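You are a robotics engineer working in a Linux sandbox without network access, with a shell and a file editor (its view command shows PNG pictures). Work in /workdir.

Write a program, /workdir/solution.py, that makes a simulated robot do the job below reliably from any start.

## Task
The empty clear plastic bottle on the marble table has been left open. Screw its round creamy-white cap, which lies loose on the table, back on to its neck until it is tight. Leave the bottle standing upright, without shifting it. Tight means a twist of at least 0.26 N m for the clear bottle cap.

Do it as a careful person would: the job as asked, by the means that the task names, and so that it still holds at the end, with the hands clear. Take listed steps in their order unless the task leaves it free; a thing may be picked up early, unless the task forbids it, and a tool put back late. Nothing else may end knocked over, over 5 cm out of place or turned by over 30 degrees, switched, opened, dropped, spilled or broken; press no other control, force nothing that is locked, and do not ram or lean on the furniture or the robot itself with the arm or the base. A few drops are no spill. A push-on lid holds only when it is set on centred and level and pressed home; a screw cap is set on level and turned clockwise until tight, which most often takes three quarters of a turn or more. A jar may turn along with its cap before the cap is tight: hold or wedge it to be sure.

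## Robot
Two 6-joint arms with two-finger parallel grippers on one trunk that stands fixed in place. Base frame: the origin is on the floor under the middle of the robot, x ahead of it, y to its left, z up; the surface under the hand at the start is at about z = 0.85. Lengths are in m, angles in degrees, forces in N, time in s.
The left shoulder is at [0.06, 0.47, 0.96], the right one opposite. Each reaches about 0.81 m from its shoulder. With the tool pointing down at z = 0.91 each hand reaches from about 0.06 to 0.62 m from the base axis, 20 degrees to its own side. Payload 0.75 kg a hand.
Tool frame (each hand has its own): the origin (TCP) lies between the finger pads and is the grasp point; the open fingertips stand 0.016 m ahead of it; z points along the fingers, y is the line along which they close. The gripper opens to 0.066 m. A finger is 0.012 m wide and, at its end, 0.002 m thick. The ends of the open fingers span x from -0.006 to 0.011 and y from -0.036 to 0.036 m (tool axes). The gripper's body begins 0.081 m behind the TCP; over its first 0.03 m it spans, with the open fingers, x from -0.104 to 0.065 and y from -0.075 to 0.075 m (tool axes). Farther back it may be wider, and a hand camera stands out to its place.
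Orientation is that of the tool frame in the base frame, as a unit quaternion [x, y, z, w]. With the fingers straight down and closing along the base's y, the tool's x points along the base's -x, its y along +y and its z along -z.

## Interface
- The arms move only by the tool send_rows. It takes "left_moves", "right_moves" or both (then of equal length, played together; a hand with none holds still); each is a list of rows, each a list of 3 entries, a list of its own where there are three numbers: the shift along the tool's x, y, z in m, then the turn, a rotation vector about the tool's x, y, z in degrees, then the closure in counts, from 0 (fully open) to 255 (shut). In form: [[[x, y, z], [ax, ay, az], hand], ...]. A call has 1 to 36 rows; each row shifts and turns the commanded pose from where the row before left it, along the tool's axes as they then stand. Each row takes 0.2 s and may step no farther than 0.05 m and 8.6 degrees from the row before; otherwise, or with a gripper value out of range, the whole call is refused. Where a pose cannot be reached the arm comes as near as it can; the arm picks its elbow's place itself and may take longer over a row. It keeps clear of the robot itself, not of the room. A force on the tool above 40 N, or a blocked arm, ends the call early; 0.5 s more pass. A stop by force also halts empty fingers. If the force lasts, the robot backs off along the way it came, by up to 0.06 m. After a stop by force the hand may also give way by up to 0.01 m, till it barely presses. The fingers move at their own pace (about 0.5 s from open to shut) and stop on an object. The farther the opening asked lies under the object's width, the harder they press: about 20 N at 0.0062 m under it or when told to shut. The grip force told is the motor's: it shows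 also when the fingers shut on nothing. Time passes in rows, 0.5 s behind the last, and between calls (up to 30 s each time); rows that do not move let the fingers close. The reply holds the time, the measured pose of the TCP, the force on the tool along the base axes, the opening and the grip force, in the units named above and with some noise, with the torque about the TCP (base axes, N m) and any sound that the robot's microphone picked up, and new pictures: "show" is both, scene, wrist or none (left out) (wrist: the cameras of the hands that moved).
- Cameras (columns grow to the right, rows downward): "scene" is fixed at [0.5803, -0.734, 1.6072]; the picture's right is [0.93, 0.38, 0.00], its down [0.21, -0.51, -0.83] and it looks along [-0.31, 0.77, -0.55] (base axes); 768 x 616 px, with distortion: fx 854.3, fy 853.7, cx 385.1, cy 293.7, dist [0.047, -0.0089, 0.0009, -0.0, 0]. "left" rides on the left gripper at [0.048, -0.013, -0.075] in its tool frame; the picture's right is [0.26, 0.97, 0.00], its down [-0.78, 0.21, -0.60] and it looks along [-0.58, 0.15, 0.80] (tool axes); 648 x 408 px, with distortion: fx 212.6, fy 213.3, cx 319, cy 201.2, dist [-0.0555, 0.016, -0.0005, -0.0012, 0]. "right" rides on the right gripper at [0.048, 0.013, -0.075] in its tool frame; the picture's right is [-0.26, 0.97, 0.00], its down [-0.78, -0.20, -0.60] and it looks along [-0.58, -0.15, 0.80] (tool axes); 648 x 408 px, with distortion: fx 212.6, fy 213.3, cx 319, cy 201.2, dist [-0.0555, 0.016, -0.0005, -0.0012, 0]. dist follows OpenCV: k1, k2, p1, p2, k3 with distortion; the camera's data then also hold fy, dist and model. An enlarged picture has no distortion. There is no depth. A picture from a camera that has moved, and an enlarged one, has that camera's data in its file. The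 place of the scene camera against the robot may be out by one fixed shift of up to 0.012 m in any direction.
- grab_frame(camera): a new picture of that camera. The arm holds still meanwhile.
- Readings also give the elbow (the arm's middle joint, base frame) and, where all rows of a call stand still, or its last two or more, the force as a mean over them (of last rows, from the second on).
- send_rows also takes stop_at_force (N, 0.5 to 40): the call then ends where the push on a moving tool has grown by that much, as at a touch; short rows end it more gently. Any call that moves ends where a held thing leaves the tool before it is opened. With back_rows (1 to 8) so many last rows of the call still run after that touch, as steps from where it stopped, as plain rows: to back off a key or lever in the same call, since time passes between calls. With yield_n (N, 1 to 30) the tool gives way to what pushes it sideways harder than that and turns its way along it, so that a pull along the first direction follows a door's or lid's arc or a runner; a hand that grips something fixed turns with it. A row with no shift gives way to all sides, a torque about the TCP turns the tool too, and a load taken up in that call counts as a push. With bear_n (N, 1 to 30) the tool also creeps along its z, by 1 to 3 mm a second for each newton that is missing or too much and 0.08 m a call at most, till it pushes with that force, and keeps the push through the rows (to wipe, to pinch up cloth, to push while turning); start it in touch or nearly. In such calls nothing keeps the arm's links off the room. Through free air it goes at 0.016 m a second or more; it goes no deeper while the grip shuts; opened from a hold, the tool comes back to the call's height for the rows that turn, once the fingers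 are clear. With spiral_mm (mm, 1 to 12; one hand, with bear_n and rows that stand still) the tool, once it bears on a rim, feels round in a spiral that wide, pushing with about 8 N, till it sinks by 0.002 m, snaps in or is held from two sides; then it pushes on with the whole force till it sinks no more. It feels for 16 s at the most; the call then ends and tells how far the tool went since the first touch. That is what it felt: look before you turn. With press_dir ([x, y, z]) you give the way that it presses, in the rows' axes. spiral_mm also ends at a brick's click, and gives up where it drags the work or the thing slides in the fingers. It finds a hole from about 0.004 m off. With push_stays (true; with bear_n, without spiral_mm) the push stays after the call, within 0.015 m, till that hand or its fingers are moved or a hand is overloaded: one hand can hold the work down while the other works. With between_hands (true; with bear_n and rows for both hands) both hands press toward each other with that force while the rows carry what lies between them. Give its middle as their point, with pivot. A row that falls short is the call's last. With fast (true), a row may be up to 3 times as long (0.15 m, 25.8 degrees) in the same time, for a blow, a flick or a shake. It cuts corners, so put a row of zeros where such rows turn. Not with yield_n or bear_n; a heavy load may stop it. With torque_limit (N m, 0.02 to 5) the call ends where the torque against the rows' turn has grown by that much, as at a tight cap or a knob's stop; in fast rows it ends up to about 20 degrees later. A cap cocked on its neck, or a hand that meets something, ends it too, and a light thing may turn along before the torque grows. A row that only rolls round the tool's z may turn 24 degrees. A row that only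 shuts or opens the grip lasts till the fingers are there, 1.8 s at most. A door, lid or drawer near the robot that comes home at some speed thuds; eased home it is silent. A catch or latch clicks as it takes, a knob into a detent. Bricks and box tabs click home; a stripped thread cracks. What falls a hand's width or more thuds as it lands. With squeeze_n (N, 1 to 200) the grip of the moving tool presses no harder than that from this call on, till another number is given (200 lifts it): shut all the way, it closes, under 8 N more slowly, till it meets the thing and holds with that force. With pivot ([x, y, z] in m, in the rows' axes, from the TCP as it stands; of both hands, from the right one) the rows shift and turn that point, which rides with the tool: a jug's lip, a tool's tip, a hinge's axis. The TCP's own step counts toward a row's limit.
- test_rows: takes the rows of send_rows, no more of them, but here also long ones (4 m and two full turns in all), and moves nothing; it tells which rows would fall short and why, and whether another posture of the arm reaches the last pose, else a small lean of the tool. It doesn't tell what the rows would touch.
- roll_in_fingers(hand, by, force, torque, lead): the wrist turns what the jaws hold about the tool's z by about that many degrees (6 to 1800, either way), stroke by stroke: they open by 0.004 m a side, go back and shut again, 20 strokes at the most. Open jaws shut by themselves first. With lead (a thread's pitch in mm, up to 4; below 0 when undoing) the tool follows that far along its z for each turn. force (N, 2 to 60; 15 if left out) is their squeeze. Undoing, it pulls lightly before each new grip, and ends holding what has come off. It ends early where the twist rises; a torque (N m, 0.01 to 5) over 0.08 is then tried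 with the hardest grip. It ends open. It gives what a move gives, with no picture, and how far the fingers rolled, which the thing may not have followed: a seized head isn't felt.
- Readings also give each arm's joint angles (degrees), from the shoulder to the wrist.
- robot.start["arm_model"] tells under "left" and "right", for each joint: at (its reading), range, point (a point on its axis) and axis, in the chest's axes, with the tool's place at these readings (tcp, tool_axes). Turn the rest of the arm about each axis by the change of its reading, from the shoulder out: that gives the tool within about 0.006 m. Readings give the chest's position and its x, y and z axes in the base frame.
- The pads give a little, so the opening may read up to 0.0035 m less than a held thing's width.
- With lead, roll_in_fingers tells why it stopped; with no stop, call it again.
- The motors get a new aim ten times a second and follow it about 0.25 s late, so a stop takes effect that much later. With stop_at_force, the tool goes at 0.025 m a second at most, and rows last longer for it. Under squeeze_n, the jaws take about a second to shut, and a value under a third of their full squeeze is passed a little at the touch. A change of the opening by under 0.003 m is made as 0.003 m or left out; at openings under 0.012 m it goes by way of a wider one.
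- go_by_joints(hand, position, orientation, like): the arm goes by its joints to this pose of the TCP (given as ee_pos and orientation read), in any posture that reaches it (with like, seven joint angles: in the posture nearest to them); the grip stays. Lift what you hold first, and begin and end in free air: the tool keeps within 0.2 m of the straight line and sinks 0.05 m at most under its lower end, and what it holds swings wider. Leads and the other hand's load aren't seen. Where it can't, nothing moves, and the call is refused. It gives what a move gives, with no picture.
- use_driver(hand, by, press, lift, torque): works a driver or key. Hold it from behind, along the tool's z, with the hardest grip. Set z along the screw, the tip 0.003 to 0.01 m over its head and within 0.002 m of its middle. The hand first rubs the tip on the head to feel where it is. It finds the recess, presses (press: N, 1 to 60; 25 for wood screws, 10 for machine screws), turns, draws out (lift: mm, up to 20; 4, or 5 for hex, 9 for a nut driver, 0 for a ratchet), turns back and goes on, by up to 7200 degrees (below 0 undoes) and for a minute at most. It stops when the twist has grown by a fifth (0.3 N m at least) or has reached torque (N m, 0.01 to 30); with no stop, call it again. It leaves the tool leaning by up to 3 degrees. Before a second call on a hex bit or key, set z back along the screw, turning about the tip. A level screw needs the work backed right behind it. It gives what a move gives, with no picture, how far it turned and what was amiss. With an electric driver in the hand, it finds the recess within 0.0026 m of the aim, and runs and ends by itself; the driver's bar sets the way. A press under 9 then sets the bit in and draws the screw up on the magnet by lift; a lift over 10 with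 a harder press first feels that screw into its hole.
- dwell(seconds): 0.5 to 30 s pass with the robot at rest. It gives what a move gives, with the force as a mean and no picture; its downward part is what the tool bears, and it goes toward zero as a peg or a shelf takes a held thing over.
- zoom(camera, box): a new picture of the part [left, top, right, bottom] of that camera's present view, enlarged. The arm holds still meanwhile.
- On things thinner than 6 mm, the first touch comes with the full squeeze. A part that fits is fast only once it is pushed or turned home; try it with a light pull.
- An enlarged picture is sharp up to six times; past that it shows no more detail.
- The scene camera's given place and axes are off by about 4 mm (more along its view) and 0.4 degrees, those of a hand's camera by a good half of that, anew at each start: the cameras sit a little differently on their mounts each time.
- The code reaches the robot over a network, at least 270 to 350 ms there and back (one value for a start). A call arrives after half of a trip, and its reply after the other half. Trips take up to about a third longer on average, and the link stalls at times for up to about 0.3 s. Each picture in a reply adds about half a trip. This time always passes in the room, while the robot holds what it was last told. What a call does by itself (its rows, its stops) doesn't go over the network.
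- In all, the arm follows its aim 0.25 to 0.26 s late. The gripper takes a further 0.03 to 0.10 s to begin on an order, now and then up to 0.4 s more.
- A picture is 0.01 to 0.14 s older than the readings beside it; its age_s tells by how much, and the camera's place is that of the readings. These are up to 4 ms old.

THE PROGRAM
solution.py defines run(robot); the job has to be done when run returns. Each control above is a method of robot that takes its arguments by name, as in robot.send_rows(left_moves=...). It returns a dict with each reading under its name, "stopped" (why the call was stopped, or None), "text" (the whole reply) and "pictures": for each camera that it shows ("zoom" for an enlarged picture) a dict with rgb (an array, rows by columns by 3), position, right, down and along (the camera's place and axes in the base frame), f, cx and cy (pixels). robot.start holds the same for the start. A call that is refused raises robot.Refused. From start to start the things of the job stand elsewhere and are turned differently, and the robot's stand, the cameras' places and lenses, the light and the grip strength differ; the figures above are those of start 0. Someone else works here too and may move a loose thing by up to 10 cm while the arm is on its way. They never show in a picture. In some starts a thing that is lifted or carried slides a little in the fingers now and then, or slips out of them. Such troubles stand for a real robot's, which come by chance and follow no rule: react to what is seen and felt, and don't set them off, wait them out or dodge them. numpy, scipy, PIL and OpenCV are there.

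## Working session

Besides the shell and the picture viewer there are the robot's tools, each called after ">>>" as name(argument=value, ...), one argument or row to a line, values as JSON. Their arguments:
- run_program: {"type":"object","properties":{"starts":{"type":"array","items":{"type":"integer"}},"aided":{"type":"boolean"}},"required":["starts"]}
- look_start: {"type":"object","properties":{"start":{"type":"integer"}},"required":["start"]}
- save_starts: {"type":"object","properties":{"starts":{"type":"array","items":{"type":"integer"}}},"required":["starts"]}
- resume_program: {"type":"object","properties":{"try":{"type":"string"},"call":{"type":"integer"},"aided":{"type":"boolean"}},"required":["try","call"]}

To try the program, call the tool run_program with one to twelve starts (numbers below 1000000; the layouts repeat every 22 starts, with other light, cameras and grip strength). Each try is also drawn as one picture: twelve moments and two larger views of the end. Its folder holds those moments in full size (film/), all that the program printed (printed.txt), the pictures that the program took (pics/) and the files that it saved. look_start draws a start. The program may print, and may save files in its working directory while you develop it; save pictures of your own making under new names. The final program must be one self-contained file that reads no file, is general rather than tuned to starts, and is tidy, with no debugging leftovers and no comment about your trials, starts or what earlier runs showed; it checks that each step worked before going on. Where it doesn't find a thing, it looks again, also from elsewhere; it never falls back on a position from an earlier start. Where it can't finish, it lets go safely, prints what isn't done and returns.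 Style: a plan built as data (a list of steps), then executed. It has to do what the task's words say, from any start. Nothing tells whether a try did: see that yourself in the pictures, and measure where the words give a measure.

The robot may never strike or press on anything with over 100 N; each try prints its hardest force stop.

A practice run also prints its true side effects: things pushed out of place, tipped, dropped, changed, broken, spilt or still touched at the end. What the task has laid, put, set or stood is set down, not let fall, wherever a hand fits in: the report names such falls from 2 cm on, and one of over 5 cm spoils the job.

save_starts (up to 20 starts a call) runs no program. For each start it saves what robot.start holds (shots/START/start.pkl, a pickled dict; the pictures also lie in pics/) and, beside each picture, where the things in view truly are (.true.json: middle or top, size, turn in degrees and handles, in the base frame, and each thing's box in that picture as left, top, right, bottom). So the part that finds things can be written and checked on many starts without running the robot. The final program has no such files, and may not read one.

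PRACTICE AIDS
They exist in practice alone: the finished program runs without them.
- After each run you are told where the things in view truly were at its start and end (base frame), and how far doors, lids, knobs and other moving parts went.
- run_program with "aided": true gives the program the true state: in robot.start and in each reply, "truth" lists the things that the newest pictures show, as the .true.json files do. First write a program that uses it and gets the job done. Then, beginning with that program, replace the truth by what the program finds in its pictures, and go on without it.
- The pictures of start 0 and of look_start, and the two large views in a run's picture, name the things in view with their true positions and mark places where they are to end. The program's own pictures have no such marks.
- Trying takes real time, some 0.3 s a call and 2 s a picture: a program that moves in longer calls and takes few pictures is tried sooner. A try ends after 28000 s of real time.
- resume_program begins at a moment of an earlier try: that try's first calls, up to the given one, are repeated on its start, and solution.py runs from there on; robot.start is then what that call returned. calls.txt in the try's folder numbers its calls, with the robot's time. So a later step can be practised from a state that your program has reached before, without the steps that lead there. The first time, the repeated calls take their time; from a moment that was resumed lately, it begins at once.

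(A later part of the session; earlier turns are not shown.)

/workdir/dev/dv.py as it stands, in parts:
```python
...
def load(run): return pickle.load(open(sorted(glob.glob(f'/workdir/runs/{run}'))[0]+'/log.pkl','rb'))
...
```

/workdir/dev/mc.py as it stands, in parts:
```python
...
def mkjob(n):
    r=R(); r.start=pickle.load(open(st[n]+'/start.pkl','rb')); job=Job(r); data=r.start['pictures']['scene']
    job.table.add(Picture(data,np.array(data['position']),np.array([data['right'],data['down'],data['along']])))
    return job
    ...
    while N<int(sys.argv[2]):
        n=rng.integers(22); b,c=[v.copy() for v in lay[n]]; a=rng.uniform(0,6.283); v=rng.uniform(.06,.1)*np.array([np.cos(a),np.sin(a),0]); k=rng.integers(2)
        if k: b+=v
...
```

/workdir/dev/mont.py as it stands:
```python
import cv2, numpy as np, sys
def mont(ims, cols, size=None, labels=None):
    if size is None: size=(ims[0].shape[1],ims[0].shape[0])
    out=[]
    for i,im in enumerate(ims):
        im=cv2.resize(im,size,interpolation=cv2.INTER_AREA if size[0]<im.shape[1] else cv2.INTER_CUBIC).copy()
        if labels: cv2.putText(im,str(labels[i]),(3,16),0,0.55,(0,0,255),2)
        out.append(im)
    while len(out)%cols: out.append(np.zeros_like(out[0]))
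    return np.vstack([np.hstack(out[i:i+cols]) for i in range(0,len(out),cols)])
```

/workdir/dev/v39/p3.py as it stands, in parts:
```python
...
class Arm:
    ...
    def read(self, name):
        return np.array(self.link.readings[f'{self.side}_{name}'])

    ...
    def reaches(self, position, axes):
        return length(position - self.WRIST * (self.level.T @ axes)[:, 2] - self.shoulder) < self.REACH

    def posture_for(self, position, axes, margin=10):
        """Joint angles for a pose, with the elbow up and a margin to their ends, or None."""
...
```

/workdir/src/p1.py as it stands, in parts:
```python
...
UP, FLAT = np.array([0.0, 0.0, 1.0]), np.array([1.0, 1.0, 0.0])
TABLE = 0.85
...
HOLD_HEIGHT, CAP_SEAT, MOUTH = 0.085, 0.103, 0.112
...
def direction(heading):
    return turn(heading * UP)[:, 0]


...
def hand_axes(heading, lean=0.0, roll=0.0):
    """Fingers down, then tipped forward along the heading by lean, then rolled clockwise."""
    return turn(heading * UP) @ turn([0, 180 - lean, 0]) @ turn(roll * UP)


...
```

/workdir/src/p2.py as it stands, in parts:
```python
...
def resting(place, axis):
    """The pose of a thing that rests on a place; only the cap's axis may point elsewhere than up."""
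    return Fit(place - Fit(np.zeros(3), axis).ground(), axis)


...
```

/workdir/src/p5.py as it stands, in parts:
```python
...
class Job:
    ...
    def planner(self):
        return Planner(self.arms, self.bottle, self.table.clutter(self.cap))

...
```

>>> run_program(
  starts=[110,111,112,113,114,115],
)

```text
start 110: the program ran to its end; ended at 288 s after 194 calls; force stops 0; side effects: none; picture: runs/041_start110/film.png
truly, at the start (base frame, m): clear bottle middle [0.27, 0.092, 0.906], turned -170.0 degrees; clear bottle cap middle [0.47, 0.06, 0.858], turned -90.0 degrees; scale tare button middle [0.544, 0.115, 0.869], slid to -0.0 (shut 0.0, open 0.002); steel plate middle [0.583, -0.153, 0.864], turned -90.0 degrees; steel plate middle [0.583, -0.152, 0.86], turned -90.0 degrees; clean paper cup middle [0.55, 0.35, 0.892], turned -80.0 degrees; mint-stained paper cup middle [0.545, -0.316, 0.892], turned -90.0 degrees; clean paper cup middle [0.54, 0.445, 0.892], turned -125.0 degrees
truly, at the end (base frame, m): clear bottle middle [0.314, 0.04, 0.906], turned -164.0 degrees; clear bottle cap middle [0.314, 0.04, 0.957], turned 66.0 degrees; mint-stained paper cup middle [0.545, -0.316, 0.892], turned -90.0 degrees; clean paper cup middle [0.55, 0.35, 0.892], turned -80.0 degrees; clean paper cup middle [0.54, 0.445, 0.892], turned -125.0 degrees; scale tare button middle [0.544, 0.115, 0.869], slid to -0.0 (shut 0.0, open 0.002); steel plate middle [0.583, -0.153, 0.864], turned -90.0 degrees; steel plate middle [0.583, -0.152, 0.86], turned -90.0 degrees
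truly, parts that move: scale tare button slides from 0 (shut) to 2 (open) mm: -0 at the start, -0 to -0 on the way, -0 at the end
Could not look the bottle over: the bottle is not where it was.
The cap is tight on the upright bottle.

start 111: the program ran to its end; ended at 256 s after 195 calls; force stops 1, the hardest at 40 N; side effects: none; picture: runs/041_start111/film.png
truly, at the start (base frame, m): clear bottle middle [0.268, -0.018, 0.906], turned -8.0 degrees; clear bottle cap middle [0.47, -0.04, 0.858], turned -90.0 degrees; scale tare button middle [0.544, 0.015, 0.869], slid to -0.0 (shut 0.0, open 0.002); steel plate middle [0.583, -0.253, 0.864], turned -90.0 degrees; steel plate middle [0.583, -0.252, 0.86], turned -90.0 degrees; clean paper cup middle [0.55, 0.25, 0.892], turned -80.0 degrees; mint-stained paper cup middle [0.545, -0.416, 0.892], turned -90.0 degrees; scale middle [0.63, 0.07, 0.859], turned -90.0 degrees; clean paper cup middle [0.54, 0.345, 0.892], turned -125.0 degrees; purple-stained paper cup middle [0.643, -0.383, 0.892], turned -90.0 degrees
truly, at the end (base frame, m): clear bottle middle [0.298, -0.114, 0.906], turned -19.0 degrees; clear bottle cap middle [0.298, -0.114, 0.957], turned -1.0 degrees; clean paper cup middle [0.54, 0.345, 0.892], turned -125.0 degrees; clean paper cup middle [0.55, 0.25, 0.892], turned -80.0 degrees; short stirring stick middle [0.55, -0.419, 0.896], turned -3.0 degrees; mint-stained paper cup middle [0.545, -0.416, 0.892], turned -90.0 degrees; clean paper cup middle [0.55, 0.44, 0.892], turned -40.0 degrees; steel plate middle [0.583, -0.253, 0.864], turned -90.0 degrees; steel plate middle [0.583, -0.252, 0.86], turned -90.0 degrees
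truly, parts that move: scale tare button slides from 0 (shut) to 2 (open) mm: -0 at the start, -0 to -0 on the way, -0 at the end
Could not look the bottle over: the bottle is not where it was.
The cap is tight on the upright bottle.

start 112: the program ran to its end; ended at 308 s after 206 calls; force stops 0; side effects: none; picture: runs/041_start112/film.png
truly, at the start (base frame, m): clear bottle middle [0.288, -0.084, 0.906], turned -102.0 degrees; clear bottle cap middle [0.47, 0.06, 0.858], turned -90.0 degrees; scale tare button middle [0.544, 0.115, 0.869], slid to -0.0 (shut 0.0, open 0.002); steel plate middle [0.583, -0.153, 0.864], turned -90.0 degrees; steel plate middle [0.583, -0.152, 0.86], turned -90.0 degrees; short stirring stick middle [0.55, -0.319, 0.896], turned -3.0 degrees; mint-stained paper cup middle [0.545, -0.316, 0.892], turned -90.0 degrees; scale middle [0.63, 0.17, 0.859], turned -90.0 degrees
truly, at the end (base frame, m): clear bottle middle [0.334, -0.165, 0.906], turned -99.0 degrees; clear bottle cap middle [0.334, -0.165, 0.957], turned -8.0 degrees; clean paper cup middle [0.55, 0.35, 0.892], turned -80.0 degrees; short stirring stick middle [0.55, -0.319, 0.896], turned -3.0 degrees; mint-stained paper cup middle [0.545, -0.316, 0.892], turned -90.0 degrees; clean paper cup middle [0.54, 0.445, 0.892], turned -125.0 degrees; scale tare button middle [0.544, 0.115, 0.869], slid to -0.0 (shut 0.0, open 0.002)
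truly, parts that move: scale tare button slides from 0 (shut) to 2 (open) mm: -0 at the start, -0 to -0 on the way, -0 at the end
Could not look the bottle over: the bottle is not where it was.
The cap is tight on the upright bottle.

start 113: the program ran to its end; ended at 263 s after 187 calls; force stops 0; side effects: none; picture: runs/041_start113/film.png
truly, at the start (base frame, m): clear bottle middle [0.425, -0.131, 0.906], turned 148.0 degrees; clear bottle cap middle [0.52, -0.04, 0.858], turned -90.0 degrees; scale tare button middle [0.594, 0.015, 0.869], slid to -0.0 (shut 0.0, open 0.002); clean paper cup middle [0.6, 0.25, 0.892], turned -80.0 degrees; scale middle [0.68, 0.07, 0.859], turned -90.0 degrees; short stirring stick middle [0.6, -0.419, 0.896], turned -3.0 degrees
truly, at the end (base frame, m): clear bottle middle [0.353, -0.137, 0.906], turned 152.0 degrees; clear bottle cap middle [0.353, -0.137, 0.957], turned 13.0 degrees; clean paper cup middle [0.59, 0.345, 0.892], turned -125.0 degrees; clean paper cup middle [0.6, 0.25, 0.892], turned -80.0 degrees
truly, parts that move: scale tare button slides from 0 (shut) to 2 (open) mm: -0 at the start, -0 to -0 on the way, -0 at the end
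Could not measure the neck: the bottle is not where it was.
The cap is tight on the upright bottle.

start 114: the program ran to its end; ended at 258 s after 192 calls; force stops 0; side effects: none; picture: runs/041_start114/film.png
truly, at the start (base frame, m): clear bottle middle [0.365, 0.073, 0.906], turned 77.0 degrees; clean paper cup middle [0.55, 0.35, 0.892], turned -80.0 degrees; clear bottle cap middle [0.47, 0.06, 0.858], turned -90.0 degrees; clean paper cup middle [0.54, 0.445, 0.892], turned -125.0 degrees; scale tare button middle [0.544, 0.115, 0.869], slid to -0.0 (shut 0.0, open 0.002); scale middle [0.63, 0.17, 0.859], turned -90.0 degrees; clean paper cup middle [0.55, 0.54, 0.892], turned -40.0 degrees; steel plate middle [0.583, -0.153, 0.864], turned -90.0 degrees; steel plate middle [0.583, -0.152, 0.86], turned -90.0 degrees; clean stirring stick middle [0.675, 0.37, 0.855], turned -88.0 degrees; clean stirring stick middle [0.693, 0.367, 0.855], turned -90.0 degrees; mint-stained paper cup middle [0.545, -0.316, 0.892], turned -90.0 degrees; short stirring stick middle [0.55, -0.319, 0.896], turned -3.0 degrees; clean stirring stick middle [0.711, 0.372, 0.855], turned -92.0 degrees; stick tray middle [0.72, 0.37, 0.856], turned -90.0 degrees; clean stirring stick middle [0.729, 0.371, 0.855], turned -89.0 degrees
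truly, at the end (base frame, m): clear bottle middle [0.296, 0.073, 0.906], turned 74.0 degrees; clear bottle cap middle [0.296, 0.073, 0.957], turned -11.0 degrees; clean paper cup middle [0.55, 0.35, 0.892], turned -80.0 degrees; mint-stained paper cup middle [0.545, -0.316, 0.892], turned -90.0 degrees; clean paper cup middle [0.54, 0.445, 0.892], turned -125.0 degrees; scale tare button middle [0.544, 0.115, 0.869], slid to -0.0 (shut 0.0, open 0.002); steel plate middle [0.583, -0.153, 0.864], turned -90.0 degrees; steel plate middle [0.583, -0.152, 0.86], turned -90.0 degrees; clean paper cup middle [0.55, 0.54, 0.892], turned -40.0 degrees
truly, parts that move: scale tare button slides from 0 (shut) to 2 (open) mm: -0 at the start, -0 to -0 on the way, -0 at the end
Could not look the bottle over: the bottle is not where it was.
The cap is tight on the upright bottle.

start 115: the program ran to its end; ended at 300 s after 207 calls; force stops 0; side effects: none; picture: runs/041_start115/film.png
truly, at the start (base frame, m): clear bottle middle [0.354, -0.072, 0.906], turned 2.0 degrees; clear bottle cap middle [0.47, -0.04, 0.858], turned -90.0 degrees; steel plate middle [0.583, -0.253, 0.864], turned -90.0 degrees; steel plate middle [0.583, -0.252, 0.86], turned -90.0 degrees; short stirring stick middle [0.55, -0.419, 0.896], turned -3.0 degrees; mint-stained paper cup middle [0.544, -0.416, 0.892], turned -90.0 degrees; scale tare button middle [0.544, 0.015, 0.869], slid to -0.0 (shut 0.0, open 0.002); clean paper cup middle [0.55, 0.25, 0.892], turned -80.0 degrees; purple-stained paper cup middle [0.643, -0.383, 0.892], turned -90.0 degrees; orange-stained paper cup middle [0.637, -0.456, 0.892], turned -90.0 degrees; clean paper cup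 middle [0.54, 0.345, 0.892], turned -125.0 degrees; scale middle [0.63, 0.07, 0.859], turned -90.0 degrees; pink-smeared stirring stick middle [0.726, -0.351, 0.913], turned 161.0 degrees; marbled stirring stick middle [0.691, -0.424, 0.906], turned 157.0 degrees; pink-stained paper cup middle [0.703, -0.424, 0.892], turned -90.0 degrees
truly, at the end (base frame, m): clear bottle middle [0.354, -0.076, 0.906], turned 2.0 degrees; clear bottle cap middle [0.354, -0.076, 0.957], turned -20.0 degrees; clean paper cup middle [0.54, 0.345, 0.892], turned -125.0 degrees; clean paper cup middle [0.55, 0.25, 0.892], turned -80.0 degrees; clean paper cup middle [0.55, 0.44, 0.892], turned -40.0 degrees; short stirring stick middle [0.55, -0.419, 0.896], turned -3.0 degrees; mint-stained paper cup middle [0.544, -0.416, 0.892], turned -90.0 degrees; steel plate middle [0.583, -0.253, 0.864], turned -90.0 degrees; steel plate middle [0.583, -0.252, 0.86], turned -90.0 degrees
truly, parts that move: scale tare button slides from 0 (shut) to 2 (open) mm: -0 at the start, -0 to -0 on the way, -0 at the end
The cap is tight on the upright bottle.
```

```bash
cd /workdir && ls runs/041_start111 runs/041_start111/film; cat runs/041_start111/printed.txt; grep -n -i -E "stop|force" runs/041_start111/calls.txt | head; sed -n 120,196p runs/041_start111/calls.txt | awk '{printf "%s:%s:%s  ",$1,$2,$4}'
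```

```text
runs/041_start111:
calls.txt
film
film.png
pics
printed.txt
solution.py

runs/041_start111/film:
00_0s.png
01_8s.png
02_22s.png
03_27s.png
04_56s.png
05_77s.png
06_101s.png
07_121s.png
08_153s.png
09_182s.png
10_226s.png
11_256s.png
Could not look the bottle over: the bottle is not where it was.
The cap is tight on the upright bottle.
120:152.8:send_rows  121:154.0:send_rows  122:154.3:grab_frame  123:154.8:zoom  124:155.4:grab_frame  125:155.8:zoom  126:157.4:send_rows  127:157.7:grab_frame  128:158.2:zoom  129:158.8:grab_frame  130:159.2:zoom  131:162.2:send_rows  132:162.5:grab_frame  133:163.0:zoom  134:163.6:grab_frame  135:164.1:zoom  136:166.1:send_rows  137:166.4:grab_frame  138:166.9:zoom  139:167.5:grab_frame  140:167.9:zoom  141:169.3:send_rows  142:171.0:send_rows  143:172.5:send_rows  144:172.8:grab_frame  145:173.3:zoom  146:175.2:send_rows  147:176.4:send_rows  148:177.9:send_rows  149:179.9:send_rows  150:181.8:send_rows  151:183.6:send_rows  152:185.4:send_rows  153:187.2:send_rows  154:189.1:send_rows  155:191.4:send_rows  156:192.4:send_rows  157:193.8:send_rows  158:199.1:send_rows  159:199.4:grab_frame  160:199.8:zoom  161:201.9:send_rows  162:203.4:send_rows  163:204.7:send_rows  164:205.9:send_rows  165:207.1:send_rows  166:208.7:send_rows  167:210.5:send_rows  168:212.3:send_rows  169:214.1:send_rows  170:215.6:send_rows  171:217.5:send_rows  172:218.9:send_rows  173:220.3:send_rows  174:221.7:send_rows  175:223.3:send_rows  176:224.7:send_rows  177:226.1:send_rows  178:227.5:send_rows  179:228.9:send_rows  180:230.2:send_rows  181:231.6:send_rows  182:232.6:send_rows  183:234.2:send_rows  184:235.7:send_rows  185:236.9:send_rows  186:238.1:send_rows  187:239.3:send_rows  188:241.9:send_rows  189:244.0:send_rows  190:244.3:grab_frame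  191:244.8:zoom  192:246.5:send_rows  193:250.3:send_rows  194:251.8:send_rows  195:255.6:go_by_joints  
```

View /workdir/runs/041_start111/film.png

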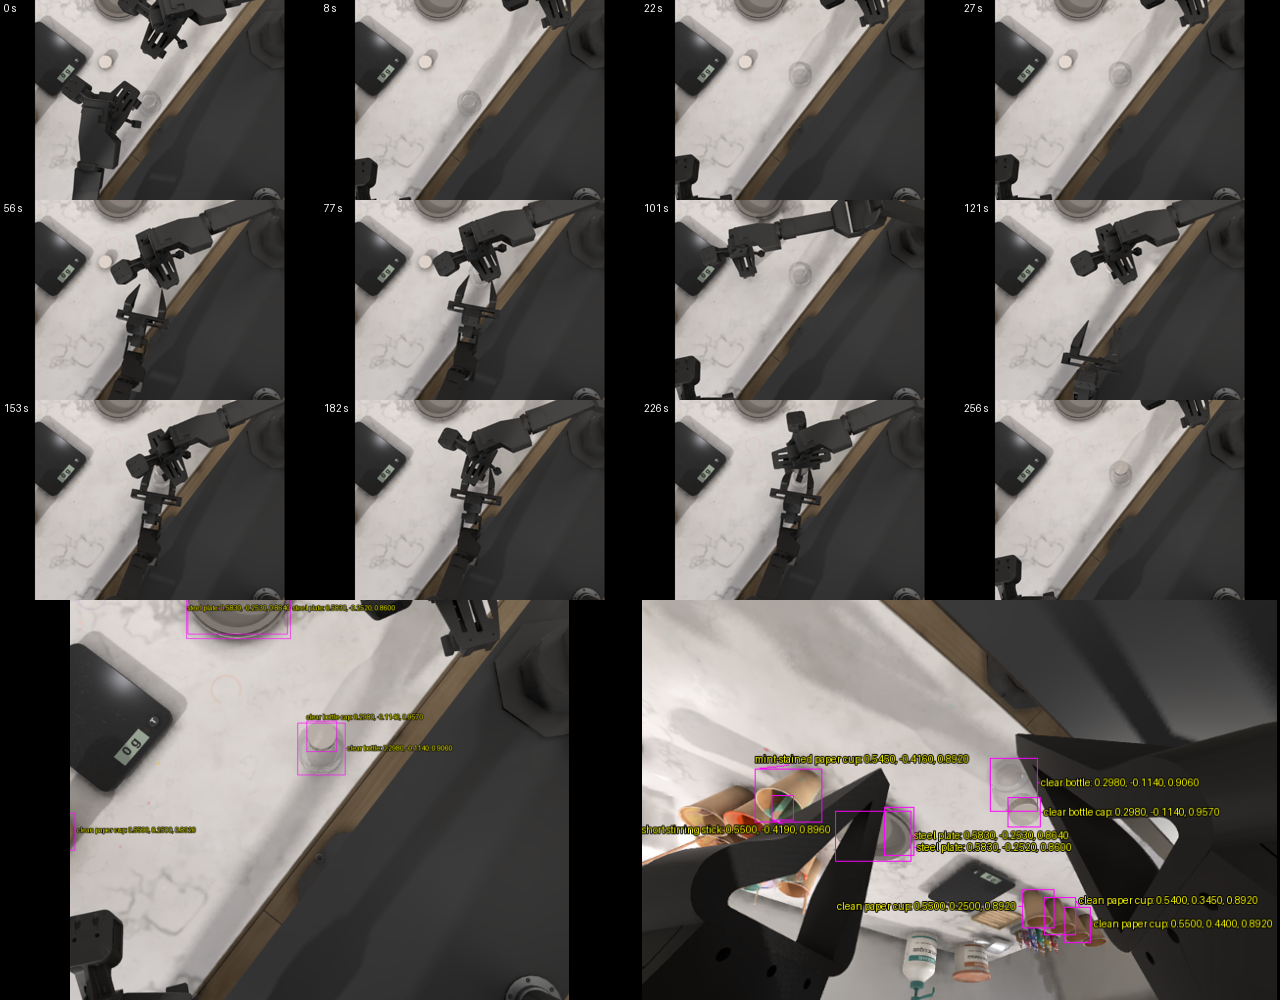

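```bash
cd /workdir && cp solution.py dev/final_041.py && cat > solution.py <<'E'
def run(robot):
    print(robot.start['text'])
    print([ (o['name'],o['centre'],o['yaw'],o['tilt']) for o in robot.start.get('truth',[]) if 'clear' in o['name']])
E
```

```text
(no output)
```

>>> resume_program(
  try="041_start111",
  call=155,
  aided=true,
)

```text
start 111: the program ran to its end; ended at 192 s after 0 calls; force stops 1, the hardest at 40 N; side effects: clear bottle is still touched; clear bottle/cap is still touched; picture: runs/042_start111/film.png
truly, at the start (base frame, m): clear bottle middle [0.268, -0.018, 0.906], turned -8.0 degrees; clear bottle cap middle [0.47, -0.04, 0.858], turned -90.0 degrees; scale tare button middle [0.544, 0.015, 0.869], slid to -0.0 (shut 0.0, open 0.002); steel plate middle [0.583, -0.253, 0.864], turned -90.0 degrees; steel plate middle [0.583, -0.252, 0.86], turned -90.0 degrees; clean paper cup middle [0.55, 0.25, 0.892], turned -80.0 degrees; mint-stained paper cup middle [0.545, -0.416, 0.892], turned -90.0 degrees; scale middle [0.63, 0.07, 0.859], turned -90.0 degrees; clean paper cup middle [0.54, 0.345, 0.892], turned -125.0 degrees; purple-stained paper cup middle [0.643, -0.383, 0.892], turned -90.0 degrees
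truly, at the end (base frame, m): clear bottle middle [0.297, -0.115, 0.906], turned -15.0 degrees; clear bottle cap middle [0.297, -0.115, 0.958], turned 109.0 degrees; scale tare button middle [0.544, 0.015, 0.869], slid to -0.0 (shut 0.0, open 0.002); steel plate middle [0.583, -0.253, 0.864], turned -90.0 degrees; steel plate middle [0.583, -0.252, 0.86], turned -90.0 degrees; scale middle [0.63, 0.07, 0.859], turned -90.0 degrees; clean paper cup middle [0.55, 0.25, 0.892], turned -80.0 degrees
truly, parts that move: scale tare button slides from 0 (shut) to 2 (open) mm: -0 at the start, -0 to -0 on the way, -0 at the end
time_s: 191.4
left_ee_pos: [0.2794, -0.1257, 0.9366]
left_orientation: [0.395, 0.571, -0.376, 0.614]
left_contact_force: [-0.4, 0.8, 0.8]
left_mean force: [0.4, 0.07, 0.06]
left_wrist_torque: [-0.03, 0.02, 0.11]
left_width: 0.0454
left_grip_force: 18.5
left_joint angles: [71.4, 39.4, 0.0, 99.0, 6.8, -50.6, -7.8]
left_elbow: [0.135, 0.246, 1.1538]
right_ee_pos: [0.2937, -0.1183, 0.9715]
right_orientation: [0.812, 0.582, -0.013, -0.033]
right_contact_force: [3.0, 1.1, 15.6]
right_mean force: [1.91, -0.35, 12.57]
right_wrist_torque: [-0.4, 0.45, 0.11]
right_width: 0.0421
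right_grip_force: 30.5
right_joint angles: [54.5, 13.9, 0.0, 88.9, 4.1, 77.4, 162.3]
right_elbow: [0.1352, -0.364, 1.2369]
right joints allow a turn about the tool's z of: [10.0, -330.0]
chest position: [-0.0002, -0.0, 0.9601]
chest axes: [[1.0, 0.0, 0.0002], [0.0, 1.0, 0.0], [-0.0002, 0.0, 1.0]]
stops so far: 1, the hardest at 40 N
[('clear bottle', [0.297, -0.115, 0.906], -15.0, 0), ('clear bottle cap', [0.297, -0.115, 0.958], 109.0, 0)]
```

```bash
cd /workdir && awk 'NR>1{printf "%s:%.1f:%s  ",$1,$2-p,substr($4,1,4)} {p=$2}' runs/041_start111/calls.txt | cut -c1-2600; cat > solution.py <<'E'
def run(robot):
    print(robot.start['stopped'], [l for l in robot.start['text'].split('\n') if 'force' in l or 'stop' in l or 'pos' in l])
E
```

```text
2:2.3:send  3:0.3:grab  4:0.5:zoom  5:0.8:zoom  6:0.7:grab  7:0.5:grab  8:0.5:zoom  9:0.7:zoom  10:0.6:grab  11:2.9:send  12:0.3:grab  13:0.5:zoom  14:0.6:zoom  15:1.6:send  16:0.3:grab  17:0.5:zoom  18:2.0:send  19:2.6:send  20:1.2:send  21:0.4:grab  22:0.5:zoom  23:0.8:zoom  24:0.7:grab  25:0.5:grab  26:0.5:zoom  27:0.7:zoom  28:0.7:grab  29:2.4:send  30:0.3:grab  31:0.5:zoom  32:0.5:zoom  33:1.7:send  34:0.4:grab  35:0.4:zoom  36:1.8:send  37:0.3:grab  38:0.5:zoom  39:6.2:send  40:0.3:grab  41:0.5:zoom  42:4.3:go_b  43:3.0:send  44:0.3:grab  45:5.9:send  46:0.3:grab  47:0.5:zoom  48:0.8:grab  49:0.5:zoom  50:4.8:send  51:0.3:grab  52:0.5:zoom  53:0.9:grab  54:0.4:zoom  55:2.8:send  56:1.2:send  57:1.5:send  58:0.3:grab  59:0.5:zoom  60:0.8:grab  61:0.5:zoom  62:4.8:send  63:0.4:grab  64:0.4:zoom  65:0.8:grab  66:0.5:zoom  67:2.3:send  68:2.6:send  69:3.9:go_b  70:2.2:send  71:0.3:grab  72:0.5:zoom  73:0.5:zoom  74:1.5:send  75:2.3:send  76:0.3:grab  77:0.5:zoom  78:1.7:send  79:0.3:grab  80:0.5:zoom  81:2.5:send  82:1.2:send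  83:1.2:send  84:2.5:send  85:1.7:send  86:1.6:send  87:0.3:grab  88:0.5:zoom  89:2.5:send  90:2.3:send  91:0.3:grab  92:0.5:zoom  93:0.6:grab  94:0.4:zoom  95:4.3:go_b  96:2.9:send  97:2.2:send  98:1.2:send  99:1.2:send  100:0.4:grab  101:0.4:zoom  102:0.6:grab  103:0.5:zoom  104:2.3:send  105:1.2:send  106:1.2:send  107:1.3:send  108:2.2:send  109:1.2:send  110:1.2:send  111:1.2:send  112:1.1:send  113:1.0:send  114:2.4:send  115:0.3:grab  116:0.5:zoom  117:0.6:grab  118:0.5:zoom  119:2.6:send  120:1.3:send  121:1.2:send  122:0.3:grab  123:0.5:zoom  124:0.6:grab  125:0.4:zoom  126:1.6:send  127:0.3:grab  128:0.5:zoom  129:0.6:grab  130:0.4:zoom  131:3.0:send  132:0.3:grab  133:0.5:zoom  134:0.6:grab  135:0.5:zoom  136:2.0:send  137:0.3:grab  138:0.5:zoom  139:0.6:grab  140:0.4:zoom  141:1.4:send  142:1.7:send  143:1.5:send  144:0.3:grab  145:0.5:zoom  146:1.9:send  147:1.2:send  148:1.5:send  149:2.0:send  150:1.9:send  151:1.8:send  152:1.8:send  153:1.8:send  154:1.9:send  155:2.3:send  156:1.0:send  157:1.4:send  158:5.3:send  159:0.3:grab  160:0.4:zoom  161:2.1:send  162:1.5:send  163:1.3:send  164:1.2:send  165:1.2:send  166:1.6:send  167:1.8:send  168:1.8:send  169:1.8:send  170:1.5:send  171:1.9:send  172:1.4:send  173:1.4:send  174:1.4:send  175:1.6:send  176:1.4:send  177:1.4:send  178:1.4:send  179:1.4:send  180:1.3:send  181:1.4:send  182:1.0:send  183:1.6:send  184:1.5:send  185:1.2:send  186:1.2:send  187:1.2:send  188:2.6:send  189:2.1:send  190:0.3:grab  191:0.5:zoom  192:1.7:send  193:3.8:send  194:1.5:send  195:
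```

>>> resume_program(
  try="041_start111",
  call=121,
)

```text
start 111: the program ran to its end; ended at 154 s after 0 calls; force stops 0; side effects: clear bottle is still touched; clear bottle/cap is still touched; picture: runs/043_start111/film.png
truly, at the start (base frame, m): clear bottle middle [0.268, -0.018, 0.906], turned -8.0 degrees; clear bottle cap middle [0.47, -0.04, 0.858], turned -90.0 degrees; scale tare button middle [0.544, 0.015, 0.869], slid to -0.0 (shut 0.0, open 0.002); steel plate middle [0.583, -0.253, 0.864], turned -90.0 degrees; steel plate middle [0.583, -0.252, 0.86], turned -90.0 degrees; clean paper cup middle [0.55, 0.25, 0.892], turned -80.0 degrees; mint-stained paper cup middle [0.545, -0.416, 0.892], turned -90.0 degrees; scale middle [0.63, 0.07, 0.859], turned -90.0 degrees; clean paper cup middle [0.54, 0.345, 0.892], turned -125.0 degrees; purple-stained paper cup middle [0.643, -0.383, 0.892], turned -90.0 degrees
truly, at the end (base frame, m): clear bottle middle [0.294, -0.116, 0.906], turned -13.0 degrees; clear bottle cap middle [0.29, -0.114, 0.973], turned -91.0 degrees; scale tare button middle [0.544, 0.015, 0.869], slid to -0.0 (shut 0.0, open 0.002); steel plate middle [0.583, -0.253, 0.864], turned -90.0 degrees; steel plate middle [0.583, -0.252, 0.86], turned -90.0 degrees; scale middle [0.63, 0.07, 0.859], turned -90.0 degrees; clean paper cup middle [0.55, 0.25, 0.892], turned -80.0 degrees
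truly, parts that move: scale tare button slides from 0 (shut) to 2 (open) mm: -0 at the start, -0 to -0 on the way, -0 at the end
None ['left_ee_pos: [0.2765, -0.1258, 0.9327]', 'left_contact_force: [-3.4, 6.7, 9.2]', 'left_grip_force: 17.9', 'right_ee_pos: [0.2902, -0.1141, 0.9807]', 'right_contact_force: [4.0, 6.8, 1.4]', 'right_grip_force: 28.6', 'chest position: [-0.0001, -0.0, 0.9601]']
```

>>> resume_program(
  try="041_start111",
  call=154,
)

```text
start 111: the program ran to its end; ended at 189 s after 0 calls; force stops 1, the hardest at 40 N; side effects: clear bottle is still touched; clear bottle/cap is still touched; picture: runs/044_start111/film.png
truly, at the start (base frame, m): clear bottle middle [0.268, -0.018, 0.906], turned -8.0 degrees; clear bottle cap middle [0.47, -0.04, 0.858], turned -90.0 degrees; scale tare button middle [0.544, 0.015, 0.869], slid to -0.0 (shut 0.0, open 0.002); steel plate middle [0.583, -0.253, 0.864], turned -90.0 degrees; steel plate middle [0.583, -0.252, 0.86], turned -90.0 degrees; clean paper cup middle [0.55, 0.25, 0.892], turned -80.0 degrees; mint-stained paper cup middle [0.545, -0.416, 0.892], turned -90.0 degrees; scale middle [0.63, 0.07, 0.859], turned -90.0 degrees; clean paper cup middle [0.54, 0.345, 0.892], turned -125.0 degrees; purple-stained paper cup middle [0.643, -0.383, 0.892], turned -90.0 degrees
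truly, at the end (base frame, m): clear bottle middle [0.297, -0.115, 0.906], turned -15.0 degrees; clear bottle cap middle [0.296, -0.115, 0.958], turned 125.0 degrees; scale tare button middle [0.544, 0.015, 0.869], slid to -0.0 (shut 0.0, open 0.002); steel plate middle [0.583, -0.253, 0.864], turned -90.0 degrees; steel plate middle [0.583, -0.252, 0.86], turned -90.0 degrees; scale middle [0.63, 0.07, 0.859], turned -90.0 degrees; mint-stained paper cup middle [0.545, -0.416, 0.892], turned -90.0 degrees; purple-stained paper cup middle [0.643, -0.383, 0.892], turned -90.0 degrees; clean paper cup middle [0.55, 0.25, 0.892], turned -80.0 degrees
truly, parts that move: scale tare button slides from 0 (shut) to 2 (open) mm: -0 at the start, -0 to -0 on the way, -0 at the end
None ['left_ee_pos: [0.2791, -0.1258, 0.9365]', 'left_contact_force: [0.0, -0.6, -0.6]', 'left_mean force: [0.3, -0.62, -0.47]', 'left_grip_force: 16.4', 'right_ee_pos: [0.2936, -0.1185, 0.9717]', 'right_contact_force: [3.2, 1.4, 17.4]', 'right_mean force: [0.86, -1.6, 13.96]', 'right_grip_force: 30.5', 'chest position: [-0.0002, -0.0, 0.9601]', 'stops so far: 1, the hardest at 40 N']
```

>>> resume_program(
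  try="041_start111",
  call=136,
)

```text
start 111: the program ran to its end; ended at 166 s after 0 calls; force stops 1, the hardest at 40 N; side effects: clear bottle is still touched; clear bottle/cap is still touched; picture: runs/045_start111/film.png
truly, at the start (base frame, m): clear bottle middle [0.268, -0.018, 0.906], turned -8.0 degrees; clear bottle cap middle [0.47, -0.04, 0.858], turned -90.0 degrees; scale tare button middle [0.544, 0.015, 0.869], slid to -0.0 (shut 0.0, open 0.002); steel plate middle [0.583, -0.253, 0.864], turned -90.0 degrees; steel plate middle [0.583, -0.252, 0.86], turned -90.0 degrees; clean paper cup middle [0.55, 0.25, 0.892], turned -80.0 degrees; mint-stained paper cup middle [0.545, -0.416, 0.892], turned -90.0 degrees; scale middle [0.63, 0.07, 0.859], turned -90.0 degrees; clean paper cup middle [0.54, 0.345, 0.892], turned -125.0 degrees; purple-stained paper cup middle [0.643, -0.383, 0.892], turned -90.0 degrees
truly, at the end (base frame, m): clear bottle middle [0.295, -0.116, 0.907], turned -13.0 degrees; clear bottle cap middle [0.294, -0.115, 0.961], turned -91.0 degrees; scale tare button middle [0.544, 0.015, 0.869], slid to -0.0 (shut 0.0, open 0.002); steel plate middle [0.583, -0.253, 0.864], turned -90.0 degrees; steel plate middle [0.583, -0.252, 0.86], turned -90.0 degrees; scale middle [0.63, 0.07, 0.859], turned -90.0 degrees; mint-stained paper cup middle [0.545, -0.416, 0.892], turned -90.0 degrees; purple-stained paper cup middle [0.643, -0.383, 0.892], turned -90.0 degrees; clean paper cup middle [0.55, 0.25, 0.892], turned -80.0 degrees
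truly, parts that move: scale tare button slides from 0 (shut) to 2 (open) mm: -0 at the start, -0 to -0 on the way, -0 at the end
stopped in row 5 (left hand): the force on the tool passed its limit at 40 N (the readings are from after the stop); the commanded pose is now the measured one ['left_ee_pos: [0.277, -0.1263, 0.9338]', 'left_contact_force: [-0.3, 0.3, 0.9]', 'left_mean force: [-1.43, 2.65, 9.93]', 'left_grip_force: 18.3', 'right_ee_pos: [0.2938, -0.1154, 0.9687]', 'right_contact_force: [-3.5, -3.7, -2.8]', 'right_mean force: [1.72, 0.45, 5.62]', 'right_grip_force: 27.9', 'chest position: [-0.0001, -0.0, 0.9601]', 'stops so far: 1, the hardest at 40 N', 'stopped in row 5 (left hand): the force on the tool passed its limit at 40 N (the readings are from after the stop); the commanded pose is now the measured one']
```

```bash
cd /workdir && dev/mk x5 && sed -i 's/k=rng.integers(2)/k=int(rng.random()<.85)/' dev/mc.py && (timeout 560 python dev/mc.py 11 400 | cut -c1-230)
```

```text
1632 solution.py
3 1 [ 0.4376 -0.071 ] [ 0.52 -0.04] 0.088 ('carry', 152, 'left', array([0.36, 0.04]), array([0., 0., 1.]), [86.0, -88.0, 48.0, 0.0], [53.0, -95.0, 48.0, 0.0]) 1.5
6 1 [0.4645 0.0744] [0.52 0.01] 0.085 ('carry', 120, 'right', array([ 0.36, -0.02]), array([0., 0., 1.]), [47.0, 86.0, 36.0, 0.0], [37.0, 66.0, 36.0, 0.0]) 1.7
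3 1 [ 0.4208 -0.2127] [ 0.52 -0.04] 0.199 ('unreachable',) 0.0
3 1 [ 0.4466 -0.2243] [ 0.52 -0.04] 0.198 ('unreachable',) 0.0
16 1 [ 0.4606 -0.1892] [0.47 0.01] 0.199 ('unreachable',) 0.0
3 1 [ 0.4069 -0.2214] [ 0.52 -0.04] 0.214 ('unreachable',) 0.0
6 1 [0.4456 0.0078] [0.52 0.01] 0.074 ('drag', 218, 'left', array([0.5182, 0.07  ]), array([0., 0., 1.]), [42.0, -65.0, 35.0, -150.0]) 1.1
21 1 [ 0.4412 -0.1066] [ 0.52 -0.04] 0.103 ('carry', 123, 'left', array([0.36, 0.02]), array([0., 0., 1.]), [94.0, -68.0, 36.0, 0.0], [36.0, -56.0, 36.0, 0.0]) 1.1
5 1 [ 0.4275 -0.1025] [ 0.47 -0.04] 0.076 ('drag', 73, 'left', array([0.4439, 0.014 ]), array([0., 0., 1.]), [35.0, -71.0, 35.0, 0.0]) 2.6
16 1 [ 0.4335 -0.0754] [0.47 0.01] 0.093 ('carry', 64, 'left', array([ 0.3 , -0.12]), array([0., 0., 1.]), [35.0, -68.0, 24.0, 0.0], [28.0, -68.0, 24.0, 0.0]) 2.6
16 1 [ 0.444  -0.0833] [0.47 0.01] 0.097 ('carry', 66, 'left', array([ 0.34, -0.04]), array([0., 0., 1.]), [17.0, -58.0, 12.0, 0.0], [15.0, -61.0, 12.0, 0.0]) 2.9
17 1 [ 0.3724 -0.2467] [ 0.52 -0.04] 0.254 ('unreachable',) 0.0
21 1 [ 0.3734 -0.2554] [ 0.52 -0.04] 0.261 ('unreachable',) 0.0
10 1 [0.42   0.0825] [0.47 0.01] 0.088 ('carry', 51, 'right', array([ 0.32, -0.02]), array([0., 0., 1.]), [28.0, 79.0, 24.0, 0.0], [25.0, 60.0, 24.0, 0.0]) 3.7
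10 1 [0.4154 0.0905] [0.47 0.01] 0.097 ('carry', 50, 'right', array([ 0.32, -0.02]), array([0., 0., 1.]), [26.0, 69.0, 24.0, 0.0], [25.0, 60.0, 24.0, 0.0]) 3.9
21 1 [ 0.4334 -0.0798] [ 0.52 -0.04] 0.095 ('carry', 224, 'left', array([ 0.32, -0.02]), array([0., 0., 1.]), [181.0, -88.0, 48.0, 0.0], [53.0, -102.0, 48.0, 0.0]) 1.0
16 1 [ 0.4528 -0.0762] [0.47 0.01] 0.088 ('carry', 83, 'left', array([ 0.34, -0.06]), array([0., 0., 1.]), [30.0, -58.0, 12.0, 0.0], [12.0, -62.0, 12.0, 0.0]) 2.8
6 1 [0.4577 0.0663] [0.52 0.01] 0.084 ('carry', 127, 'right', array([ 0.36, -0.04]), array([0., 0., 1.]), [54.0, 86.0, 36.0, 0.0], [37.0, 65.0, 36.0, 0.0]) 1.5
6 1 [0.45   0.0753] [0.52 0.01] 0.096 ('carry', 100, 'right', array([ 0.36, -0.02]), array([0., 0., 1.]), [40.0, 76.0, 36.0, 0.0], [37.0, 66.0, 36.0, 0.0]) 1.6
6 1 [0.4497 0.0899] [0.52 0.01] 0.106 ('carry', 93, 'right', array([ 0.36, -0.02]), array([0., 0., 1.]), [38.0, 66.0, 36.0, 0.0], [37.0, 66.0, 36.0, 0.0]) 1.8
18 0 [ 0.402 -0.084] [0.5161 0.1108] 0.226 ('carry', 41, 'left', array([ 0.28, -0.06]), array([0., 0., 1.]), [20.0, 2.0, 12.0, 0.0], [15.0, -77.0, 12.0, 0.0]) 0.4
18 0 [ 0.402 -0.084] [ 0.4648 -0.0277] 0.084 ('carry', 62, 'left', array([ 0.28, -0.12]), array([0., 0., 1.]), [39.0, -91.0, 24.0, 0.0], [26.0, -90.0, 24.0, 0.0]) 2.7
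6 1 [0.4263 0.0266] [0.52 0.01] 0.095 ('carry', 160, 'right', array([ 0.34, -0.08]), array([0., 0., 1.]), [74.0, 96.0, 48.0, 0.0], [54.0, 104.0, 48.0, 0.0]) 1.7
21 1 [ 0.4528 -0.0961] [ 0.52 -0.04] 0.088 ('carry', 154, 'left', array([0.4 , 0.02]), array([0., 0., 1.]), [121.0, -68.0, 36.0, 0.0], [39.0, -33.0, 36.0, 0.0]) 1.0
4 1 [0.4286 0.1302] [0.47 0.06] 0.082 ('carry', 72, 'right', array([0.3 , 0.16]), array([0., 0., 1.]), [48.0, 92.0, 36.0, 0.0], [36.0, 69.0, 36.0, 0.0]) 2.1
5 1 [ 0.425  -0.1021] [ 0.47 -0.04] 0.077 ('drag', 79, 'left', array([0.4762, 0.0197]), array([0., 0., 1.]), [35.0, -71.0, 35.0, 0.0]) 2.6
11 1 [ 0.4385 -0.1272] [ 0.47 -0.04] 0.093 ('carry', 59, 'left', array([ 0.28, -0.1 ]), array([0., 0., 1.]), [30.0, -61.0, 24.0, 0.0], [34.0, -109.0, 24.0, 0.0]) 2.6
21 1 [ 0.3713 -0.2364] [ 0.52 -0.04] 0.246 ('unreachable',) 0.0
21 1 [ 0.3919 -0.2459] [ 0.52 -0.04] 0.243 ('unreachable',) 0.0
18 0 [ 0.402 -0.084] [ 0.477  -0.0171] 0.1 ('carry', 55, 'left', array([ 0.28, -0.12]), array([0., 0., 1.]), [31.0, -79.0, 24.0, 0.0], [26.0, -90.0, 24.0, 0.0]) 3.1
[  6.    22.    33.75  60.   112.72]
```

```bash
cd /workdir && cat > dev/dist.py <<'E'
from dv import *
for d in sorted(glob.glob('runs/0*/log.pkl')):
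    try: L=pickle.load(open(d,'rb'))
    except Exception: continue
    if not isinstance(L,list) or not L or 'truth' not in L[0]: continue
    for nm in ('clear bottle','clear bottle cap'):
        prev=None
        for i,e in enumerate(L[:70]):
            T=e['truth']; o=T.get(nm) if isinstance(T,dict) else None
            if not o: continue
            c=np.array(o['centre'])
            if prev is not None and abs(c[2]-prev[2])<.002 and c[2]<.91 and np.linalg.norm(c-prev)>.03:
                cap=np.array(T['clear bottle cap']['centre'])
                print(d.split('/')[1],nm[-3:],i,prev[:2],c[:2],(c-prev)[:2].round(3),'to cap',np.linalg.norm((c-cap)[:2]).round(3))
            prev=c
E
python dev/dist.py
```

```text
010_start2 tle 19 [ 0.288 -0.084] [ 0.302 -0.141] [ 0.014 -0.057] to cap 0.262
010_start7 tle 19 [ 0.313 -0.14 ] [ 0.326 -0.209] [ 0.013 -0.069] to cap 0.257
021_start2 tle 14 [ 0.288 -0.084] [ 0.329 -0.128] [ 0.041 -0.044] to cap 0.235
022_start5 tle 14 [ 0.354 -0.072] [ 0.361 -0.018] [0.007 0.054] to cap 0.111
028_start18 tle 15 [ 0.396 -0.064] [ 0.383 -0.023] [-0.013  0.041] to cap 0.12
028_start18 tle 16 [ 0.383 -0.023] [0.374 0.007] [-0.009  0.03 ] to cap 0.11
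029_start13 tle 16 [0.336 0.031] [0.324 0.091] [-0.012  0.06 ] to cap 0.212
029_start14 tle 33 [ 0.326 -0.063] [ 0.318 -0.112] [-0.008 -0.049] to cap 0.236
029_start15 tle 15 [ 0.306 -0.032] [ 0.354 -0.02 ] [0.048 0.012] to cap 0.12
029_start15 tle 16 [ 0.354 -0.02 ] [ 0.395 -0.009] [0.041 0.011] to cap 0.077
029_start19 tle 14 [0.302 0.01 ] [0.334 0.062] [0.032 0.052] to cap 0.146
029_start20 tle 17 [0.395 0.004] [ 0.327 -0.021] [-0.068 -0.025] to cap 0.194
029_start21 tle 26 [ 0.418 -0.191] [ 0.434 -0.241] [ 0.016 -0.05 ] to cap 0.219
032_start20 tle 14 [0.395 0.004] [0.374 0.045] [-0.021  0.041] to cap 0.116
032_start8 tle 17 [ 0.251 -0.014] [ 0.311 -0.071] [ 0.06  -0.057] to cap 0.178
033_start4 cap 67 [0.471 0.058] [0.47  0.098] [-0.001  0.04 ] to cap 0.0
```

```bash
cd /workdir && cat > dev/t7.py <<'E'
import sys; sys.argv=['',0]
exec(open('dev/mc.py').read().split("if __name__")[0])
job=mkjob(21); L,R=job.arms
print(L.shoulder,L.joint_points.round(3),L.home[0])
for d in np.arange(.74,.83,.01):
    b=np.r_[L.shoulder[:2],TABLE]+d*direction(-63)
    for lean in (88,80,95):
        p,A=b+HOLD_HEIGHT*UP,hand_axes(-63,lean); j=L.posture_for(p,A,0)
        print(round(d,2),b[:2],lean,L.reaches(p,A),None if j is None else j.round().tolist(),end=' | ')
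    job.bottle,job.cap=b,resting(np.array([.52,-.04,TABLE]),UP); print(list(job.planner().strokes.values()))
E
python dev/t7.py; dev/lg 029_start21 | grep -v -e settle -e travel | cut -c1-150 | tail -8
```

```text
[0.0599 0.4701 0.9599] [[0.06  0.47  0.912]
 [0.06  0.47  0.96 ]
 [0.155 0.29  1.188]
 [0.244 0.119 1.24 ]
 [0.289 0.034 1.266]
 [0.288 0.035 1.162]] [0.2878 0.0357 1.0668]
0.74 [ 0.3959 -0.1892] 88 True [63.0, 54.0, 65.0, 0.0, -27.0, -0.0] | 0.74 [ 0.3959 -0.1892] 80 True [63.0, 52.0, 64.0, 0.0, -15.0, -0.0] | 0.74 [ 0.3959 -0.1892] 95 True [63.0, 57.0, 64.0, 0.0, -36.0, -0.0] | [None, (0, 34.87538830730722, -125.12461169269278)]
0.75 [ 0.4004 -0.1982] 88 True [63.0, 56.0, 61.0, 0.0, -25.0, -0.0] | 0.75 [ 0.4004 -0.1982] 80 True [63.0, 54.0, 59.0, 0.0, -13.0, -0.0] | 0.75 [ 0.4004 -0.1982] 95 True [63.0, 59.0, 60.0, 0.0, -34.0, -0.0] | [None, (0, 33.59313548587167, -126.40686451412833)]
0.76 [ 0.4049 -0.2071] 88 True [63.0, 59.0, 56.0, 0.0, -22.0, -0.0] | 0.76 [ 0.4049 -0.2071] 80 True [63.0, 56.0, 54.0, 0.0, -11.0, -0.0] | 0.76 [ 0.4049 -0.2071] 95 True [63.0, 62.0, 55.0, 0.0, -31.0, -0.0] | [None, (0, 32.29900176415332, -127.70099823584668)]
0.77 [ 0.4095 -0.216 ] 88 True [63.0, 61.0, 50.0, 0.0, -20.0, -0.0] | 0.77 [ 0.4095 -0.216 ] 80 True [63.0, 59.0, 49.0, 0.0, -8.0, -0.0] | 0.77 [ 0.4095 -0.216 ] 95 True [63.0, 64.0, 49.0, 0.0, -28.0, -0.0] | [None, None]
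0.78 [ 0.414  -0.2249] 88 True [63.0, 64.0, 44.0, 0.0, -16.0, -0.0] | 0.78 [ 0.414  -0.2249] 80 True [63.0, 62.0, 43.0, 0.0, -5.0, -0.0] | 0.78 [ 0.414  -0.2249] 95 True [63.0, 67.0, 43.0, 0.0, -25.0, -0.0] | [None, None]
0.79 [ 0.4186 -0.2338] 88 False [63.0, 68.0, 37.0, 0.0, -13.0, -0.0] | 0.79 [ 0.4186 -0.2338] 80 False [63.0, 66.0, 34.0, 0.0, -1.0, -0.0] | 0.79 [ 0.4186 -0.2338] 95 False None | [None, None]
0.8 [ 0.4231 -0.2427] 88 False None | 0.8 [ 0.4231 -0.2427] 80 False None | 0.8 [ 0.4231 -0.2427] 95 False None | [None, None]
0.81 [ 0.4276 -0.2516] 88 False None | 0.81 [ 0.4276 -0.2516] 80 False None | 0.81 [ 0.4276 -0.2516] 95 False None | [None, None]
0.82 [ 0.4322 -0.2605] 88 False None | 0.82 [ 0.4322 -0.2605] 80 False None | 0.82 [ 0.4322 -0.2605] 95 False None | [None, None]
[53] fit bottle scene 0.57 [ 0.4305 -0.2549 0.8479] [-0.1 0.5] [-10.6 6.6 -2.1]
[56] search cap scene [ 0.5031 -0.0372 0.85 ] [0.63, 0.62, 0.35, 0.32, 0.25]
[57] fit cap scene 0.72 [ 0.5116 -0.0322 0.843 ] [-0.2 0.6] [-8.5 7.8 -7. ]
[58] KEEP k1
[58] == choose the hands 41.5
[58] hands inf left
[58] FAILED neither hand can get at the cap while the other holds the bottle
[58] T tle[0.441, -0.261, 0.906] y132.0 t0 cap[0.52, -0.04, 0.858] y-90.0 t0
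```

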